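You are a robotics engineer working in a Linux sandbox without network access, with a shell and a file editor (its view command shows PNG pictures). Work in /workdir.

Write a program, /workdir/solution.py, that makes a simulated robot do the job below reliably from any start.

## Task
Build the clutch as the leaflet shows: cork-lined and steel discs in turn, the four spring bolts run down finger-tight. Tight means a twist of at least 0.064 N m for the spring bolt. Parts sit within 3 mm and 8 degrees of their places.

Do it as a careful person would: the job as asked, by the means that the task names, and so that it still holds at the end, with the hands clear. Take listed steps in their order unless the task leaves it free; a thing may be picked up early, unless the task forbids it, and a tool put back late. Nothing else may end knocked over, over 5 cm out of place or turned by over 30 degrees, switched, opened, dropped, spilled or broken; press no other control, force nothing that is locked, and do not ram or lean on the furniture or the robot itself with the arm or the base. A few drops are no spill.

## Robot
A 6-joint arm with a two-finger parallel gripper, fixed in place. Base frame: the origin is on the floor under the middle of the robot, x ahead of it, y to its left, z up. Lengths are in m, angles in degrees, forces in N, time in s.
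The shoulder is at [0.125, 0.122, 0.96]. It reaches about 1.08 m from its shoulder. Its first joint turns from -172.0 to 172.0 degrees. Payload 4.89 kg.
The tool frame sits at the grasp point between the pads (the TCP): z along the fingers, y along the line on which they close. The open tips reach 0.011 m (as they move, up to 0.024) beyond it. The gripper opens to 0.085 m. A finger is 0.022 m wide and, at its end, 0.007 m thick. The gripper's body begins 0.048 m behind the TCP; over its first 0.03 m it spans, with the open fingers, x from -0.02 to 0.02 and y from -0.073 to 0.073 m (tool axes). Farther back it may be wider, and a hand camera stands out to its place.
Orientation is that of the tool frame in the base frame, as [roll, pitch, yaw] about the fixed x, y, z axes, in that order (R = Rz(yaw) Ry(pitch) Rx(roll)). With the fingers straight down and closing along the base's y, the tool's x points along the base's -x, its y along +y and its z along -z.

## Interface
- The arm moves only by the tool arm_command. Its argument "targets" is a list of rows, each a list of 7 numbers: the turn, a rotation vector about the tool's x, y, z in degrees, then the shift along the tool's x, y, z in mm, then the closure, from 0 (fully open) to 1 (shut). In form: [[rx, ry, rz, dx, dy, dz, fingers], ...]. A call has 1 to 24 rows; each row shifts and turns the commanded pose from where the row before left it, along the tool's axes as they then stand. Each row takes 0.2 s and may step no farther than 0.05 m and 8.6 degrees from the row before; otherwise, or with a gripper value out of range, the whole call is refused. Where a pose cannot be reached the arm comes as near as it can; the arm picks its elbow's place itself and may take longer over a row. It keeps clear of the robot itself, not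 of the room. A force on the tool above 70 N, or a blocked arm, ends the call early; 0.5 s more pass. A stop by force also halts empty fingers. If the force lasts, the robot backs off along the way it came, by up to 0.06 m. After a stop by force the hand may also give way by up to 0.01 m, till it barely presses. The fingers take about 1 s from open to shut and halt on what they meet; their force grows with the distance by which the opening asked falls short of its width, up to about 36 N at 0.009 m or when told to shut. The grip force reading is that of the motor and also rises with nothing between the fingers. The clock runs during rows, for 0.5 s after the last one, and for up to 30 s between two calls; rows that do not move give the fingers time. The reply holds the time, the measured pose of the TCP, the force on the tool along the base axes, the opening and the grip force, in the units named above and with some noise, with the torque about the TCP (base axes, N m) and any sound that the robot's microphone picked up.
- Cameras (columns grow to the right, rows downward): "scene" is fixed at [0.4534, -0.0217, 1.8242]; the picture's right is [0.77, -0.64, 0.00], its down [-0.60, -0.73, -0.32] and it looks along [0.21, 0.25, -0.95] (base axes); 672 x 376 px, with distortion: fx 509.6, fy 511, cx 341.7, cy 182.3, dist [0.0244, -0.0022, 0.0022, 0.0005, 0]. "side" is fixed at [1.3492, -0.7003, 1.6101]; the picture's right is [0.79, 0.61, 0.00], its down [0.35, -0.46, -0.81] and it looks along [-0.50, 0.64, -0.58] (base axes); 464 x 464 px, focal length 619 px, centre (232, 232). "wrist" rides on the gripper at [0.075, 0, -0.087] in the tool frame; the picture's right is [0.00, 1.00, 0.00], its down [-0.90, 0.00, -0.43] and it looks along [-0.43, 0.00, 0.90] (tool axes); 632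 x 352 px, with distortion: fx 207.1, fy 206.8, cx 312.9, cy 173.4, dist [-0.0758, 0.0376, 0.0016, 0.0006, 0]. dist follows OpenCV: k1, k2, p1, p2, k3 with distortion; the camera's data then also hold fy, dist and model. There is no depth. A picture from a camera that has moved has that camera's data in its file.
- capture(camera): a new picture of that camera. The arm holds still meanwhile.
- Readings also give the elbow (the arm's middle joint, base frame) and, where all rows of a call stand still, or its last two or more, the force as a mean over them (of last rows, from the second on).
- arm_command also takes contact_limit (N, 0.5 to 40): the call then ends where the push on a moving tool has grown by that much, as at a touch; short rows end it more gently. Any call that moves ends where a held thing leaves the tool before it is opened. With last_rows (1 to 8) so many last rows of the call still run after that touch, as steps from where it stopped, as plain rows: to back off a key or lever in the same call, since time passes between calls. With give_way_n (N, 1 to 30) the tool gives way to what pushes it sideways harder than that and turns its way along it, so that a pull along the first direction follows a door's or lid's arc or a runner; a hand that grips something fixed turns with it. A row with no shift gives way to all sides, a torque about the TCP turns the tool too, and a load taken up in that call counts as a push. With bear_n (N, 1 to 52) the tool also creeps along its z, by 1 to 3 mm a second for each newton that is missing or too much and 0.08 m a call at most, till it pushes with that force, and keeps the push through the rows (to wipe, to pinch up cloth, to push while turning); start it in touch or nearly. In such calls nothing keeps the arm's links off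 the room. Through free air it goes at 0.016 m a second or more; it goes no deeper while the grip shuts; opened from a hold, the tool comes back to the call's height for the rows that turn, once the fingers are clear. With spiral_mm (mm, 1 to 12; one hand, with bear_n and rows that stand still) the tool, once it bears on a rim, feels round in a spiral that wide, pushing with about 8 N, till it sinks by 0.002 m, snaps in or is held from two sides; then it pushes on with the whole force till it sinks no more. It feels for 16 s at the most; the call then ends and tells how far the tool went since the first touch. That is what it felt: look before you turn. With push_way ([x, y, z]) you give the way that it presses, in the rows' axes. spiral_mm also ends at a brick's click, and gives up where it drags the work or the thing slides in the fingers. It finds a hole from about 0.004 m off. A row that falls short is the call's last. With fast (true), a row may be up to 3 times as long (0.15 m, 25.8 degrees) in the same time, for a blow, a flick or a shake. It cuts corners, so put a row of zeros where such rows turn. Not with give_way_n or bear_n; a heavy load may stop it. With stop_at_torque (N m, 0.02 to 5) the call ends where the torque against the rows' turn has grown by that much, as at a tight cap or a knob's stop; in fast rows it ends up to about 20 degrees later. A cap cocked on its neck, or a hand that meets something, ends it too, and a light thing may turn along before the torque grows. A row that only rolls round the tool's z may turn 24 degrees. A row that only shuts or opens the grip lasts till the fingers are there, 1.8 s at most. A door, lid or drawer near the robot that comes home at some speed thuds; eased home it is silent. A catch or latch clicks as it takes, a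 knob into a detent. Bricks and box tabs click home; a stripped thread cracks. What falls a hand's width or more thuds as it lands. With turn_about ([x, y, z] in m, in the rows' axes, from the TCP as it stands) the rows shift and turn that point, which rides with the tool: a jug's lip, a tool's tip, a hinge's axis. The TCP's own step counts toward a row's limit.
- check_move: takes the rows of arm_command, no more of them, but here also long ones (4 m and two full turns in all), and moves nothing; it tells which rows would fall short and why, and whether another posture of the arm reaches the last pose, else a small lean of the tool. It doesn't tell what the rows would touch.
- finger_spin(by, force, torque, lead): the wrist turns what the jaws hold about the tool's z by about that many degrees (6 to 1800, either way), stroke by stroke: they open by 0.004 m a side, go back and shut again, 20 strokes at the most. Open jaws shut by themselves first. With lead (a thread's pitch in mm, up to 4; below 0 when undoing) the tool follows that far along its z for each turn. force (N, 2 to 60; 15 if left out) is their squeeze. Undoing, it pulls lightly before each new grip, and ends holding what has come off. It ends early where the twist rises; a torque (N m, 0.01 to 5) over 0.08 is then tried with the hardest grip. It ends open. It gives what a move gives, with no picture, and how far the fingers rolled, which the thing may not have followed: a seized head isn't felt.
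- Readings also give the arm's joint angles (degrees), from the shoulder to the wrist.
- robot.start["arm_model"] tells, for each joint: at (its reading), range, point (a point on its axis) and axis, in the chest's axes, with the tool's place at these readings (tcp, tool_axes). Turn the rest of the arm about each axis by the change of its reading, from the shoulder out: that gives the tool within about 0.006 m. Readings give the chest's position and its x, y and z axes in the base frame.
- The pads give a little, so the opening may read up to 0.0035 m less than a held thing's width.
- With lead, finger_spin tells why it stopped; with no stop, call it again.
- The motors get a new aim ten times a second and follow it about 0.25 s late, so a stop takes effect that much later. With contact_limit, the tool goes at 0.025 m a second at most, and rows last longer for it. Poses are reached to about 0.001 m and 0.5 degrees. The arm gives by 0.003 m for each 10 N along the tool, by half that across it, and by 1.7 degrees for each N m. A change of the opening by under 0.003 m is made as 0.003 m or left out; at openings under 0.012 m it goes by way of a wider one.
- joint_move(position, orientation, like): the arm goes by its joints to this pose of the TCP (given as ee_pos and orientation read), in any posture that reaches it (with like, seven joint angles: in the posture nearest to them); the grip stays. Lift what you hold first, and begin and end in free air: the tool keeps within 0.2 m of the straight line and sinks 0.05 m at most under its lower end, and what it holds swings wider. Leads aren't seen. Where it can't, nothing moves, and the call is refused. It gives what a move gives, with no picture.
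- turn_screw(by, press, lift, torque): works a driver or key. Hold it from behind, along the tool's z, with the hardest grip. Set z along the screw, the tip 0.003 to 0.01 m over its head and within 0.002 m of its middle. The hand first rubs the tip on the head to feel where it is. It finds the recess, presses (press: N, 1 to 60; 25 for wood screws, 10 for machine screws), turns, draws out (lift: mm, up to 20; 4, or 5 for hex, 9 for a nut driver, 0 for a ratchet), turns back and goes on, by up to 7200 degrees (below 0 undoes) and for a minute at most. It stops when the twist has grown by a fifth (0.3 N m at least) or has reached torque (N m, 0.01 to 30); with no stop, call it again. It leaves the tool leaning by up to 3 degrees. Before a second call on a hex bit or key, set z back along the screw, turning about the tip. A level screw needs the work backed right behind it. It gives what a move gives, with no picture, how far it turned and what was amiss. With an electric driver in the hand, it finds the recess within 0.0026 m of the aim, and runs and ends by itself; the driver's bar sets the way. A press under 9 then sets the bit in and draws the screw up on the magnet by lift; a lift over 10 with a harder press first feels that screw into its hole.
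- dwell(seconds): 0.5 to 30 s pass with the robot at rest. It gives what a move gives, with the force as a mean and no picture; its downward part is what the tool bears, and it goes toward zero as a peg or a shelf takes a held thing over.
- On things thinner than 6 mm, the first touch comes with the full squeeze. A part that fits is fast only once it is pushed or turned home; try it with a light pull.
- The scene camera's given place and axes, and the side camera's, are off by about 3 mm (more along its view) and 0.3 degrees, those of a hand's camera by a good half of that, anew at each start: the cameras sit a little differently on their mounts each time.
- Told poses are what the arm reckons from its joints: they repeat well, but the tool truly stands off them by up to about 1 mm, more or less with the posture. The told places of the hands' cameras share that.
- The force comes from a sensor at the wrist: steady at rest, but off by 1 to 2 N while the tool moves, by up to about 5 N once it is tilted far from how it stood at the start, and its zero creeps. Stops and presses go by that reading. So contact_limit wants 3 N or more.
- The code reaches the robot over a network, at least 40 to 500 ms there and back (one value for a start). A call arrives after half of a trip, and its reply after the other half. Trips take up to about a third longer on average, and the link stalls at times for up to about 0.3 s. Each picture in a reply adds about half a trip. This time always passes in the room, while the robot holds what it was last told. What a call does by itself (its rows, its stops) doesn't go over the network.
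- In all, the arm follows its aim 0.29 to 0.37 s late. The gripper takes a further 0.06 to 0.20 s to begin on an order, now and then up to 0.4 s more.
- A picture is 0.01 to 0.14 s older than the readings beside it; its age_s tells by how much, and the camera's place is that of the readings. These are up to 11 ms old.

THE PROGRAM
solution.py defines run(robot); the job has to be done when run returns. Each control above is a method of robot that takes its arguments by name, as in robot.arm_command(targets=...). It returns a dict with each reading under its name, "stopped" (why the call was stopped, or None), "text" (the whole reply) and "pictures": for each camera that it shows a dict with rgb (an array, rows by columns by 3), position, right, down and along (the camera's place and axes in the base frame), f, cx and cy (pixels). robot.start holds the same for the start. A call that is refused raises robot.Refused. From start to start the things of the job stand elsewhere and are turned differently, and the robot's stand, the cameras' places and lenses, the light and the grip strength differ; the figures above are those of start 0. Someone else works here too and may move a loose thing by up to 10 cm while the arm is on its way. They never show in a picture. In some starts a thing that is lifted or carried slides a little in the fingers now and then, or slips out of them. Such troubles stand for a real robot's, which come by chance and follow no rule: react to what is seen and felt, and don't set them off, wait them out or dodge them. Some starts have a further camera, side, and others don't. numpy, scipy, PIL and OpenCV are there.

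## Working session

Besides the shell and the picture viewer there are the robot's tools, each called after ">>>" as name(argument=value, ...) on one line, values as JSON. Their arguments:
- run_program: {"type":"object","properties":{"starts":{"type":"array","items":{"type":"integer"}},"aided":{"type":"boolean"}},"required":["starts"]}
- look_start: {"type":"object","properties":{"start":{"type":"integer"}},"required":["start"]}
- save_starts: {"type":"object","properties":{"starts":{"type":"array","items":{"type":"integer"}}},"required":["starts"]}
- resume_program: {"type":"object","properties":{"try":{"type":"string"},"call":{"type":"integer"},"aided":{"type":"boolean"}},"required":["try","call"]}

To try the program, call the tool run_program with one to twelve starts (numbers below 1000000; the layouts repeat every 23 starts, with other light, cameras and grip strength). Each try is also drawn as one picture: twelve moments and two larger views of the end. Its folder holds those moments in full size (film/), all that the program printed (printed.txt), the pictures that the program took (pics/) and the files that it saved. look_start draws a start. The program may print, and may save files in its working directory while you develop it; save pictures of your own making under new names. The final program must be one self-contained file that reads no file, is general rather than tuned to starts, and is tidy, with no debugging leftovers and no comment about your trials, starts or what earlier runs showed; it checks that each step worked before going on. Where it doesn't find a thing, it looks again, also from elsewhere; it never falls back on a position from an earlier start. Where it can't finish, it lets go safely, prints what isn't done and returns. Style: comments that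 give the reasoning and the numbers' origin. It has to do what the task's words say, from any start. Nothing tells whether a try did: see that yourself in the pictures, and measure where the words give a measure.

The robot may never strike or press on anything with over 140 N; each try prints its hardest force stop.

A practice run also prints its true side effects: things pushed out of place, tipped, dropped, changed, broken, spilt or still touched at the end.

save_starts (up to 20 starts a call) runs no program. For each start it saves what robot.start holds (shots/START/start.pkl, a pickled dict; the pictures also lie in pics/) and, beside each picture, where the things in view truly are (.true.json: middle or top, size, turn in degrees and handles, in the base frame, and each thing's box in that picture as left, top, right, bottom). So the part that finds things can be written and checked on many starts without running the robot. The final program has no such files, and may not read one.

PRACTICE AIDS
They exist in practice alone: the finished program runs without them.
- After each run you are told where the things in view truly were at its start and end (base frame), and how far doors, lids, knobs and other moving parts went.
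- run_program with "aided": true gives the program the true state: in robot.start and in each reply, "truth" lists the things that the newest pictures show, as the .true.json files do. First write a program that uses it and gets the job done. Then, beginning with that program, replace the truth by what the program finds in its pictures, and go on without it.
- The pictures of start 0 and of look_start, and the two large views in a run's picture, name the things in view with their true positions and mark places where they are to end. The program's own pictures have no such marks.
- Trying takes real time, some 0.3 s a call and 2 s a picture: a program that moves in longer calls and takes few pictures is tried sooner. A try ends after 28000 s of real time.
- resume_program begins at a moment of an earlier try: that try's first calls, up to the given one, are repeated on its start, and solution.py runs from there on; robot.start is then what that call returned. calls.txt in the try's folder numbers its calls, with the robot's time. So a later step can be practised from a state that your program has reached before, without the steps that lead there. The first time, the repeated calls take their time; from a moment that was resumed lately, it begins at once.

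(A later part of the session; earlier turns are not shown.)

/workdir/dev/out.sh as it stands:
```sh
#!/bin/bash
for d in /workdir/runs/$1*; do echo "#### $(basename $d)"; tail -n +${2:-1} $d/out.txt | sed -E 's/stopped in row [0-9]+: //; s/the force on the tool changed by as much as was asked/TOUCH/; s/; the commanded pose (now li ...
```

>>> resume_program(try="024_start7", call=61, aided=true)

```text
start 7: the program ran to its end; ended at 221 s after 51 calls; force stops 0; side effects: none; picture: runs/027_start7/film.png
truly, at the start (base frame, m): cork-lined disc middle [0.463, 0.463, 0.819], turned 45.0 degrees; steel disc middle [0.569, 0.357, 0.818], turned 135.0 degrees; cork-lined disc middle [0.484, 0.442, 0.819], turned 45.0 degrees; steel disc middle [0.591, 0.336, 0.818], turned 135.0 degrees; cork-lined disc middle [0.506, 0.421, 0.819], turned 45.0 degrees; steel disc middle [0.612, 0.315, 0.818], turned 135.0 degrees; cork-lined disc middle [0.527, 0.4, 0.819], turned 45.0 degrees; steel disc middle [0.633, 0.294, 0.818], turned -45.0 degrees; cork-lined disc middle [0.548, 0.378, 0.819], turned 45.0 degrees; push piece middle [0.849, -0.031, 0.765], turned 53.0 degrees; release bearing middle [0.841, -0.104, 0.754], turned 158.0 degrees; pressure plate middle [0.902, 0.102, 0.76], turned -144.0 degrees; clutch spring middle [1.081, 0.053, 0.763], turned -100.0 degrees; clutch spring middle [0.696, 0.038, 0.763], turned -147.0 degrees; clutch spring middle [0.893, -0.046, 0.763], turned 39.0 degrees; clutch spring middle [1.011, -0.102, 0.763], turned 75.0 degrees
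truly, at the end (base frame, m): cork-lined disc middle [0.753, 0.202, 0.786], turned 90.0 degrees; steel disc middle [0.569, 0.357, 0.818], turned 135.0 degrees; cork-lined disc middle [0.484, 0.442, 0.819], turned 45.0 degrees; steel disc middle [0.591, 0.336, 0.818], turned 135.0 degrees; cork-lined disc middle [0.546, 0.622, 0.752], turned 175.0 degrees; steel disc middle [0.612, 0.315, 0.818], turned 135.0 degrees; cork-lined disc middle [0.527, 0.399, 0.819], turned 45.0 degrees; steel disc middle [0.633, 0.294, 0.818], turned -45.0 degrees; cork-lined disc middle [0.548, 0.378, 0.819], turned 45.0 degrees; push piece middle [0.849, -0.031, 0.765], turned 53.0 degrees; release bearing middle [0.841, -0.104, 0.754], turned 158.0 degrees; pressure plate middle [0.902, 0.102, 0.76], turned -144.0 degrees; clutch spring middle [1.081, 0.053, 0.763], turned -100.0 degrees; clutch spring middle [0.696, 0.038, 0.763], turned -147.0 degrees; clutch spring middle [0.893, -0.046, 0.763], turned 39.0 degrees; clutch spring middle [1.011, -0.102, 0.763], turned 75.0 degrees
```

>>> resume_program(try="024_start13", call=64, aided=true)

```text
start 13: the program ran to its end; ended at 210 s after 35 calls; force stops 0; side effects: none; picture: runs/028_start13/film.png
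truly, at the start (base frame, m): cork-lined disc middle [0.357, 0.569, 0.819], turned 45.0 degrees; steel disc middle [0.463, 0.463, 0.818], turned 135.0 degrees; cork-lined disc middle [0.378, 0.548, 0.819], turned 45.0 degrees; steel disc middle [0.484, 0.442, 0.818], turned 135.0 degrees; cork-lined disc middle [0.4, 0.527, 0.819], turned 45.0 degrees; steel disc middle [0.506, 0.421, 0.818], turned 135.0 degrees; cork-lined disc middle [0.421, 0.506, 0.819], turned 45.0 degrees; steel disc middle [0.527, 0.4, 0.818], turned -45.0 degrees; cork-lined disc middle [0.442, 0.484, 0.819], turned 45.0 degrees; push piece middle [0.928, -0.003, 0.765], turned 116.0 degrees; release bearing middle [0.51, 0.261, 0.754], turned 15.0 degrees; pressure plate middle [0.81, 0.226, 0.76], turned -101.0 degrees; clutch spring middle [0.571, 0.119, 0.763], turned 128.0 degrees; clutch spring middle [0.532, 0.342, 0.763], turned -160.0 degrees; clutch spring middle [0.553, 0.224, 0.763], turned -50.0 degrees; clutch spring middle [0.762, 0.03, 0.763], turned -124.0 degrees
truly, at the end (base frame, m): cork-lined disc middle [0.357, 0.569, 0.819], turned 45.0 degrees; steel disc middle [0.463, 0.463, 0.818], turned 135.0 degrees; cork-lined disc middle [0.378, 0.548, 0.819], turned 45.0 degrees; steel disc middle [0.484, 0.442, 0.818], turned 135.0 degrees; cork-lined disc middle [0.4, 0.527, 0.819], turned 45.0 degrees; steel disc middle [0.506, 0.421, 0.818], turned 135.0 degrees; cork-lined disc middle [0.421, 0.506, 0.819], turned 45.0 degrees; steel disc middle [0.441, 0.295, 0.751], turned 2.0 degrees; cork-lined disc middle [0.442, 0.484, 0.819], turned 45.0 degrees; push piece middle [0.928, -0.003, 0.765], turned 116.0 degrees; release bearing middle [0.492, 0.216, 0.754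], turned 15.0 degrees; pressure plate middle [0.81, 0.226, 0.76], turned -101.0 degrees; clutch spring middle [0.571, 0.119, 0.763], turned 128.0 degrees; clutch spring middle [0.532, 0.342, 0.763], turned -160.0 degrees; clutch spring middle [0.553, 0.224, 0.763], turned -50.0 degrees; clutch spring middle [0.762, 0.03, 0.763], turned -124.0 degrees
```

```bash
cd /workdir; dev/out.sh '02[5-8]'
```

```text
#### 025_start10
stray [0.42 0.4 0.41 0.1 0.2 0.37]
 close 0.38 [-128.9 -152.9 1.8] 0
take False -1.0 0.0181 [ 0.1 -0.4 0.4]
dip 0 0.8
 ring [0.31 0.24 0.24 0.57]
see True [ 0.5 0.6 36. ] 0 -180
 T [ 1.1 0.4 36.2] 0 45
#### 026_start3
stray [0.46 0.38 0.45 0.45 0.36 0.36]
 close 0.39 [-81.7 -39.6 36.5] 37
take False -0.79 0.0163 [-0.1 0.4 1.8]
dip 180 6.3
 ring [0.18 0.12 0.13 0. ]
see True [-0.2 0.9 35.5] 0 -180
#### 027_start7
stray [0.23 0.21 0.23 0.11 0.1 0.21]
 close 0.34 [-276.8 29.5 95.6] 62
take True -0.78 0.0032 [-0.6 0.2 -0.6]
dip 158 0.7
 ring [0.11 0.14 0.42 0.32]
 ring [0.09 0.14 0.41 0.32]
see False [ 7.4 5.7 63.2] 4 46
 T [ 6.7 5.2 62.3] 4 126
shuffle -9.0 None -1.9 [0.2 0. 0. ]
 ring [0.31 0.22 0.23 0.68]
see True [-0.3 0.3 36. ] 0 -180
 T [-1.1 0.3 35.3] 0 135
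#### 028_start13
stray [0.57 0.54 0.54 0.56 0.18 0.56]
 close 0.38 [-137.2 -154.9 2.1] 0
take False -1.0 0.0 [-0.1 -0.7 0.9]
```

```bash
cd /workdir; ls dev; wc -l dev/s*.py dev/x_*.py
```

```text
build.sh
calls.py
cam.py
common.py
kin.py
lib0.py
m1.py
m2.py
m3.py
m4.py
m5.py
out.sh
s1_core.py
s2_kit.py
s3_fixtures.py
s4_discs.py
s5_parts.py
s6_move.py
s7_survey.py
s8_handle.py
s9_discs.py
show.py
t_a.py
t_cal.py
t_cand.py
t_col.py
t_col2.py
t_dims.py
t_fit.py
t_fix.py
t_kin.py
t_leaf.py
t_parts.py
t_rack.py
t_ring.py
t_seat.py
t_where.py
truth.py
x_base.py
x_close.py
x_disc.py
x_drop.py
x_r1.py
x_small.py
x_survey.py
x_t.py
   431 dev/s1_core.py
   161 dev/s2_kit.py
    82 dev/s3_fixtures.py
   163 dev/s4_discs.py
   129 dev/s5_parts.py
   129 dev/s6_move.py
   157 dev/s7_survey.py
   211 dev/s8_handle.py
   230 dev/s9_discs.py
    15 dev/show.py
    57 dev/x_base.py
    19 dev/x_close.py
    18 dev/x_disc.py
    17 dev/x_drop.py
    16 dev/x_r1.py
    60 dev/x_small.py
    20 dev/x_survey.py
    16 dev/x_t.py
  1931 total
```

```bash
cd /workdir/dev; cat s1_core.py
```

```text
import copy
import itertools

import cv2
import numpy as np
from scipy import ndimage, optimize
from scipy.spatial.transform import Rotation

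DEBUG = None
MM = 0.001
EX, EY, UP = np.eye(3)


class GiveUp(Exception):
    """A step cannot be finished."""


class Lost(Exception):
    """The held part has left the fingers, or sits in them so badly that it was put down."""


# ---------------------------------------------------------------- geometry

def unit(vector):
    return np.asarray(vector, float) / np.linalg.norm(vector)


def heading(degrees):
    return np.array([np.cos(np.radians(degrees)), np.sin(np.radians(degrees)), 0.0])


def azimuth(vector):
    return np.degrees(np.arctan2(vector[1], vector[0]))


def wrap(angle, period=360.0):
    return (angle + period / 2) % period - period / 2


def frame(origin=(0, 0, 0), axes=np.eye(3)):
    pose = np.eye(4)
    pose[:3, :3], pose[:3, 3] = axes, origin
    return pose


def turn(axis, degrees):
    return frame(axes=Rotation.from_rotvec(unit(axis) * np.radians(degrees)).as_matrix())


def shift(x=0.0, y=0.0, z=0.0):
    return frame((x, y, z))


def frame_zx(origin, z_axis, x_hint):
    z_axis = unit(z_axis)
    y_axis = unit(np.cross(z_axis, x_hint))
    return frame(origin, np.column_stack([np.cross(y_axis, z_axis), y_axis, z_axis]))


def level(origin, yaw=0.0):
    return frame_zx(origin, UP, heading(yaw))


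def downward(origin, yaw):
    """Fingers straight down, with the camera's side of the hand toward `yaw`."""
    return frame_zx(origin, -UP, heading(yaw))


def inverse(pose):
    return frame(-pose[:3, :3].T @ pose[:3, 3], pose[:3, :3].T)


def apply(pose, points):
    return np.asarray(points, float) @ pose[:3, :3].T + pose[:3, 3]


def moved(pose, offset):
    return frame(pose[:3, 3] + offset, pose[:3, :3])


def nudge(six):
    """The small motion given as a shift (m) and a rotation vector (rad)."""
    return frame(six[:3], Rotation.from_rotvec(six[3:6]).as_matrix())


def nudges(rows):
    """The same for many rows at once."""
    poses = np.tile(np.eye(4), (len(rows), 1, 1))
    poses[:, :3, :3], poses[:, :3, 3] = Rotation.from_rotvec(rows[:, 3:6]).as_matrix(), rows[:, :3]
    return poses


def as_six(pose):
    return np.r_[pose[:3, 3], Rotation.from_matrix(pose[:3, :3]).as_rotvec()]


def straight(start, end, step, turn_step=8.0):
    """Poses along the straight way from start (left out) to end."""
    six = as_six(inverse(start) @ end)
    count = int(np.ceil(max(np.linalg.norm(six[:3]) / step, np.degrees(np.linalg.norm(six[3:])) / turn_step, 1)))
    return [start @ nudge(six * k / count) for k in range(1, count + 1)]


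def circle(radius, count, z=0.0, phase=0.0):
    angles = np.radians(phase) + np.arange(count) * 2 * np.pi / count
    return np.column_stack([radius * np.cos(angles), radius * np.sin(angles), np.full(count, z)])


# ---------------------------------------------------------------- the hand's shape

FULL_OPENING = 85.3 * MM
PAD_HALF_WIDTH, PAD_THICKNESS = 11 * MM, 7 * MM
CAMERA_IN_TOOL = frame_zx((0.075, 0, -0.087), (-0.43, 0, 0.90), EY)


def tip_reach(opening):
    """How far the finger tips stand beyond the TCP. They swing on 57 mm links: 11 mm open, 24 mm shut."""
    sag = 57.15 - np.sqrt(57.15 ** 2 - (opening / MM / 2 - 4.9) ** 2)
    return (24 - 0.92 * sag) * MM


def hand_spheres(opening):
    """Rows of x, y, z and radius that cover the hand in the tool frame, measured in mm on pictures of it."""
    half, tip = opening / MM / 2, tip_reach(opening) / MM
    knuckle = np.array([0, 55.5 + 0.24 * half, -70 - 0.45 * half])
    elbow = np.array([0, half + 22, tip - 54])
    finger = [(x, half + 3.5, tip - back, 3.5) for x in (-8, -4, 0, 4, 8) for back in (3, 9, 16, 24, 32)]
    finger += [(x, half + 9, tip - back, 4) for x in (-4, 4) for back in (11, 18, 26, 34)]
    finger += [(x, half + 8, tip - 46, 10) for x in (-8, 8)]
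    finger += [(x, *(elbow + (knuckle - elbow) * part)[1:], 10) for x in (-7, 7) for part in (0, 0.25, 0.5, 0.75, 1)]
    finger += [(x, half / 2 + 9, -50, 11) for x in (-9, 9)] + [(0, 24, -68, 20), (0, 26, -90, 20)]
    body = [(0, 0, -66, 20), (-45, 0, -92, 20), (-45, 0, -112, 20), (85, 0, -98, 24), (58, 0, -118, 12)]
    body += [(0, 0, z, 41) for z in range(-125, -250, -20)]
    return np.array(finger + [(x, -y, z, r) for x, y, z, r in finger] + body) * MM


def lowest_tip(pose, opening):
    corners = [(x, y * (opening / 2 + PAD_THICKNESS), tip_reach(opening)) for x in (-PAD_HALF_WIDTH, PAD_HALF_WIDTH) for y in (-1, 1)]
    return apply(pose, corners)[:, 2].min()


def place_spheres(pose, spheres):
    return np.column_stack([apply(pose, spheres[:, :3]), spheres[:, 3]])


class Solid:
    """A box standing on the plane z = 0 of its frame; rounding its upright edges fully makes a cylinder or tube."""

    def __init__(self, pose, half_x, half_y, height, rounding=0.0, bore=-1.0):
        self.pose, self.local, self.bore = pose, inverse(pose), bore
        self.half, self.height, self.rounding = np.array([half_x, half_y]), height, rounding
        self.bounds = self.corners().min(axis=0), self.corners().max(axis=0)

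    @classmethod
    def cylinder(cls, foot, radius, height, bore=-1.0):
        return cls(frame(foot), radius, radius, height, radius, bore)

    def corners(self):
        """Points whose convex hull is the solid."""
        ring = circle(1.0, 24, phase=7.5)[:, :2]
        flat = np.sign(ring) * (self.half - self.rounding) + ring * self.rounding
        return apply(self.pose, np.vstack([np.column_stack([flat, np.full(24, z)]) for z in (0, self.height)]))

    def distance(self, points):
        local = apply(self.local, points)
        out = np.abs(local[..., :2]) - self.half + self.rounding
        side = np.linalg.norm(np.maximum(out, 0), axis=-1) + np.minimum(out.max(axis=-1), 0) - self.rounding
        side = np.maximum(side, self.bore - np.linalg.norm(local[..., :2], axis=-1))
        over = np.abs(local[..., 2] - self.height / 2) - self.height / 2
        return np.hypot(np.maximum(side, 0), np.maximum(over, 0)) + np.minimum(np.maximum(side, over), 0)


def clearance(spheres, solids):
    """The least gap between the spheres and the solids, up to 0.05 m."""
    low, high = (spheres[:, :3] - spheres[:, 3:]).min(axis=0) - 0.05, (spheres[:, :3] + spheres[:, 3:]).max(axis=0) + 0.05
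    near = [solid for solid in solids if (solid.bounds[0] < high).all() and (solid.bounds[1] > low).all()]
    return min([0.05] + [(solid.distance(spheres[:, :3]) - spheres[:, 3]).min() for solid in near])


# ---------------------------------------------------------------- the arm

class Kinematics:
    """Closed-form model of the six-joint arm, elbow up, with its lengths read from the robot's own model."""

    REAL_JOINTS = [0, 1, 3, 4, 5, 6]  # the third of the seven readings never moves

    def __init__(self, start):
        model = start["arm_model"]
        points, axes = (np.array(model[key])[self.REAL_JOINTS] for key in ("point", "axis"))
        self.limits = np.array(model["range"])[self.REAL_JOINTS]
        self.shoulder = np.array([*points[0, :2], points[1, 2]]) + start["chest position"]
        side = axes[1]
        self.upper, self.fore = (np.linalg.norm(np.cross(points[k + 1] - points[k], side)) for k in (1, 2))
        self.offset = (points[4] - points[0]) @ side
        self.wrist = (points[3] - points[5]) @ axes[4]
        self.tool = (model["tcp"] - points[4]) @ axes[5]

    def chain(self, joints):
        """The elbow, the first wrist joint, the wrist's corner, its centre, and the tool's pose."""
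        base, lift, bend, pitch, swing, roll = np.radians(joints)
        ahead, side = np.array([np.cos(base), np.sin(base), 0]), np.array([-np.sin(base), np.cos(base), 0])
        elbow = self.shoulder + self.upper * (np.sin(lift) * ahead + np.cos(lift) * UP)
        first = elbow + self.fore * (np.sin(lift + bend) * ahead + np.cos(lift + bend) * UP)
        slope = lift + bend - pitch
        link, normal = np.cos(slope) * ahead - np.sin(slope) * UP, np.sin(slope) * ahead + np.cos(slope) * UP
        corner = first + self.offset * side
        centre = corner + self.wrist * link
        z_axis, across = np.cos(swing) * side - np.sin(swing) * normal, np.cos(swing) * normal + np.sin(swing) * side
        x_axis, y_axis = -np.cos(roll) * link + np.sin(roll) * across, np.sin(roll) * link + np.cos(roll) * across
        pose = frame(centre + self.tool * z_axis, np.column_stack([x_axis, y_axis, z_axis]))
        return elbow, first, corner, centre, pose

    def pose(self, joints):
        return self.chain(joints)[-1]

    def link_spheres(self, joints):
        elbow, first, corner, centre, _ = self.chain(joints)
        parts = [(elbow, first, 6, 0.055), (first, corner, 3, 0.06), (corner, centre, 3, 0.06)]
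        return np.vstack([np.column_stack([np.linspace(a, b, n), np.full(n, r)]) for a, b, n, r in parts])

    def solve(self, pose, margin=4.0):
        """Joint angles for this pose, `margin` degrees inside their ranges, or None."""
        z_axis = pose[:3, 2]
        centre = pose[:3, 3] - self.tool * z_axis - self.shoulder
        if np.hypot(*centre[:2]) < 1.5 * self.offset:
            return None
        base = np.arctan2(centre[1], centre[0]) - np.arcsin(self.offset / np.hypot(*centre[:2]))
        ahead, side = np.array([np.cos(base), np.sin(base), 0]), np.array([-np.sin(base), np.cos(base), 0])
        swing = np.arccos(np.clip(z_axis @ side, -1, 1))
        if np.sin(swing) < 0.17:  # within 10 degrees of the wrist's singular posture
            return None
        normal = (np.cos(swing) * side - z_axis) / np.sin(swing)
        slope = np.arctan2(normal @ ahead, normal[2])
        link = np.cos(slope) * ahead - np.sin(slope) * UP
        out, high = (centre - self.wrist * link) @ ahead, (centre - self.wrist * link)[2]
        cosine = (out ** 2 + high ** 2 - self.upper ** 2 - self.fore ** 2) / (2 * self.upper * self.fore)
        if abs(cosine) > np.cos(np.radians(8 + margin)):  # a nearly straight elbow follows poorly
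            return None
        bend = np.arccos(cosine)
        lift = np.arctan2(out, high) - np.arctan2(self.fore * np.sin(bend), self.upper + self.fore * cosine)
        roll = np.arctan2(pose[:3, 1] @ link, -pose[:3, 0] @ link)
        joints = np.degrees([base, lift, bend, lift + bend - slope, swing, roll])
        inside = (joints > self.limits[:, 0] + margin) & (joints < self.limits[:, 1] - margin)
        return joints if inside.all() else None


class Arm:
    """Turns poses into rows, and keeps track of the commanded pose from which the rows count."""

    def __init__(self, robot):
        self.robot, self.kinematics = robot, Kinematics(robot.start)
        self.closure = 1 - min(robot.start["grip_width"] / FULL_OPENING, 1)
        self.holding = False
        self.random = np.random.default_rng(0)
        self.read(robot.start)
        self.anchor()

    def read(self, reply):
        self.reply = reply
        self.pose = frame(reply["ee_pos"], Rotation.from_euler("xyz", reply["orientation"], degrees=True).as_matrix())
        self.joints = np.array(reply["joint angles"])[Kinematics.REAL_JOINTS]
        self.force, self.width = np.array(reply["contact_force"]), reply["grip_width"]
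        return reply

    def anchor(self):
        """After a stop the commanded pose is known only from the readings."""
        self.aim, self.moves_since_anchor = self.pose, 0

    def send(self, poses, closure=None, **options):
        """Runs through the poses; returns why the arm stopped early, or None."""
        self.closure = self.closure if closure is None else float(closure)
        rows, last = [], self.aim
        for pose in poses:
            six = as_six(inverse(last) @ pose)
            rows.append([*np.degrees(six[3:]).tolist(), *(six[:3] / MM).tolist(), self.closure])
            last = pose
        self.aim = last
        for first in range(0, len(rows), 24):
            stopped = self.read(self.robot.arm_command(targets=rows[first:first + 24], **options))["stopped"]
            if stopped:
                self.anchor()
                return stopped
        return None

    def glide(self, poses, **options):
        """A move through free air: the reading then refines the estimate of the commanded pose."""
        stopped = self.send(poses, **options)
        if not stopped:
            self.moves_since_anchor += 1
            error = as_six(inverse(self.aim) @ self.pose)
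            beyond_rounding = np.abs(error[:3]).max() > 1.2 * MM or np.abs(error[3:]).max() > np.radians(0.7)
            self.aim = self.aim @ nudge(error * (0.8 if beyond_rounding else max(0.5 / self.moves_since_anchor, 0.1)))
        return stopped

    def line(self, pose, step=30 * MM, **options):
        return self.glide(straight(self.aim, pose, step), **options)

    def settle(self, pose, error_of, tolerance, tries=8):
        """Moves are rounded to about a millimetre; a small detour with a turn in it rounds them anew."""
        for attempt in range(tries):
            if error_of(self.pose) < tolerance * (1 + attempt / tries):
                return
            detour = moved(pose, 2 * MM * UP) @ turn(self.random.normal(size=3), 2.0)
            self.glide(straight(self.aim, moved(detour, self.random.uniform(-2, 2, 3) * [MM, MM, 0]), 30 * MM) + [pose])

    def open_to(self, opening):
        self.send([self.aim], closure=np.clip(1 - opening / FULL_OPENING, 0, 1))

    def rest_force(self):
        return np.array(self.read(self.robot.dwell(seconds=0.5))["contact_force"])


# ---------------------------------------------------------------- pictures

def read_pixels(image, pixels):
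    flat = pixels.reshape(-1, 2)
    rows = np.resize(flat, (len(flat) // 1024 + 1, 1024, 2)).astype(np.float32)  # remap wants an oblong
    values = cv2.remap(image, rows, None, cv2.INTER_LINEAR, borderValue=(np.nan,) * 4)
    return values.reshape(-1, *image.shape[2:])[:len(flat)].reshape(*pixels.shape[:-1], *image.shape[2:])


class View:
    """A picture with its camera; `mount` corrects the camera's told pose, in the camera's own axes."""

    def __init__(self, picture, mount=np.eye(4)):
        self.rgb = np.array(picture["rgb"], np.float32)
        left, _, right = np.linalg.svd(np.column_stack([picture["right"], picture["down"], picture["along"]]))
        self.told = frame(picture["position"], left @ right)
        self.focal = np.array([picture["f"], picture.get("fy", picture["f"])])
        self.centre = np.array([picture["cx"], picture["cy"]])
        self.distortion = np.array(picture.get("dist", np.zeros(5)), float)
        self.remount(mount)

    def remount(self, mount):
        self.pose = self.told @ mount
        self.local, self.position = inverse(self.pose), self.pose[:3, 3]

    def project(self, points):
        local = apply(self.local, points)
        depth = np.maximum(local[..., 2], 1e-3)
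        x, y = np.clip(local[..., 0] / depth, -3, 3), np.clip(local[..., 1] / depth, -3, 3)
        k1, k2, p1, p2, k3 = self.distortion
        r2 = x * x + y * y
        gain = 1 + r2 * (k1 + r2 * (k2 + r2 * k3))
        bent = np.stack([x * gain + 2 * p1 * x * y + p2 * (r2 + 2 * x * x),
                         y * gain + p1 * (r2 + 2 * y * y) + 2 * p2 * x * y], axis=-1)
        return bent * self.focal + self.centre

    def rays(self, pixels):
        pixels = np.asarray(pixels, float)
        matrix = np.array([[self.focal[0], 0, self.centre[0]], [0, self.focal[1], self.centre[1]], [0, 0, 1]])
        flat = cv2.undistortPoints(pixels.reshape(-1, 1, 2), matrix, self.distortion).reshape(-1, 2)
        return (np.column_stack([flat, np.ones(len(flat))]) @ self.pose[:3, :3].T).reshape(*pixels.shape[:-1], 3)

    def at_height(self, pixels, z):
        rays = self.rays(pixels)
        return self.position + rays * ((z - self.position[2]) / rays[..., 2:])

    def sample(self, points, image=None):
        """The picture's (or a like-sized image's) values where these points appear; NaN outside it."""
        return read_pixels(self.rgb if image is None else image, self.project(points))

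    def cover(self, hulls, grow=0):
        """The pixels covered by the convex hulls of these sets of points."""
        mask = np.zeros(self.rgb.shape[:2], np.uint8)
        for points in hulls:
            if (apply(self.local, points)[:, 2] > 0).any():
                cv2.fillConvexPoly(mask, cv2.convexHull(np.round(self.project(points) * 8).astype(np.int32)), 1, shift=3)
        return cv2.dilate(mask, np.ones((2 * grow + 1, 2 * grow + 1))) > 0

    def blank_hand(self, opening):
        """Blanks the pixels in which the hand's own camera sees the fingers."""
        mask = np.zeros(self.rgb.shape[:2], np.uint8)
        tool = self.told @ inverse(CAMERA_IN_TOOL)
        spheres = place_spheres(tool, hand_spheres(opening))
        for centre, radius in zip(spheres[:, :3], spheres[:, 3] + 4 * MM):
            depth = apply(self.local, centre)[2]
            if depth > 30 * MM:
                cv2.circle(mask, self.project(centre).astype(int).tolist(), int(self.focal[0] * radius / depth), 1, -1)
        self.rgb[mask > 0] = np.nan

    def without(self, solids, grow=1):
        """A copy in which these solids are blanked."""
        other = copy.copy(self)
        other.rgb = np.where(self.cover([solid.corners() for solid in solids], grow)[..., None], np.float32("nan"), self.rgb)
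        return other


class Patch:
    """A grid on the plane z = 0 of a frame, for redrawing pictures as seen square to that plane."""

    def __init__(self, pose, half_x, half_y, cell):
        self.pose, self.cell = pose, cell
        self.x, self.y = np.meshgrid(*(np.arange(-round(h / cell), round(h / cell) + 1) * cell for h in (half_x, half_y)))
        self.points = apply(pose, np.stack([self.x, self.y, 0 * self.x], axis=-1))

    def point(self, row, column):
        return apply(self.pose, (self.x[0, 0] + column * self.cell, self.y[0, 0] + row * self.cell, 0))


def peak(image):
    """Row and column of the highest value, between the cells, and that value."""
    row, column = np.unravel_index(np.argmax(image), image.shape)
    near = np.pad(image, 1, mode="edge")[row:row + 3, column:column + 3]
    steps = [(a - c) / min(2 * (a - 2 * b + c), -1e-12) for a, b, c in (near[:, 1], near[1])]
    return row + steps[0], column + steps[1], image[row, column]


def correlate(image, template, mask=None):
    """Normalised correlation of the template, centred on each cell of the image."""
    image = np.where(np.isnan(image), np.nanmean(image) if np.isfinite(image).any() else 0, image).astype(np.float32)
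    weight = np.ones_like(template, np.float32) if mask is None else mask.astype(np.float32)
    weight = weight / weight.sum()
    template = template - (template * weight).sum()
    template = (template / np.sqrt((template ** 2 * weight).sum())).astype(np.float32)
    image = image - image.mean()
    spread = cv2.filter2D(image ** 2, -1, weight) - cv2.filter2D(image, -1, weight) ** 2
    return cv2.filter2D(image, -1, template * weight) / np.sqrt(np.maximum(spread, 0) + 0.02 * image.var() + 1e-9)


def search(score, middle, spread, count=600, rounds=14, seed=0):
    """Maximises a score of many parameter rows at once by the cross-entropy method; returns the row and its score."""
    random = np.random.default_rng(seed)
    rows = middle + random.normal(size=(4 * count, len(middle))) * spread
    for _ in range(rounds):
        scores = score(rows)
        order = np.argsort(-scores)[:count // 12]
        best, top = rows[order], scores[order[0]]
        pick = best[random.integers(len(best), size=(3, count))]
        rows = np.vstack([best, pick[0] + 0.5 * (pick[1] - pick[2]) + 0.01 * random.normal(size=pick[0].shape) * spread])
    return best[0], top
```

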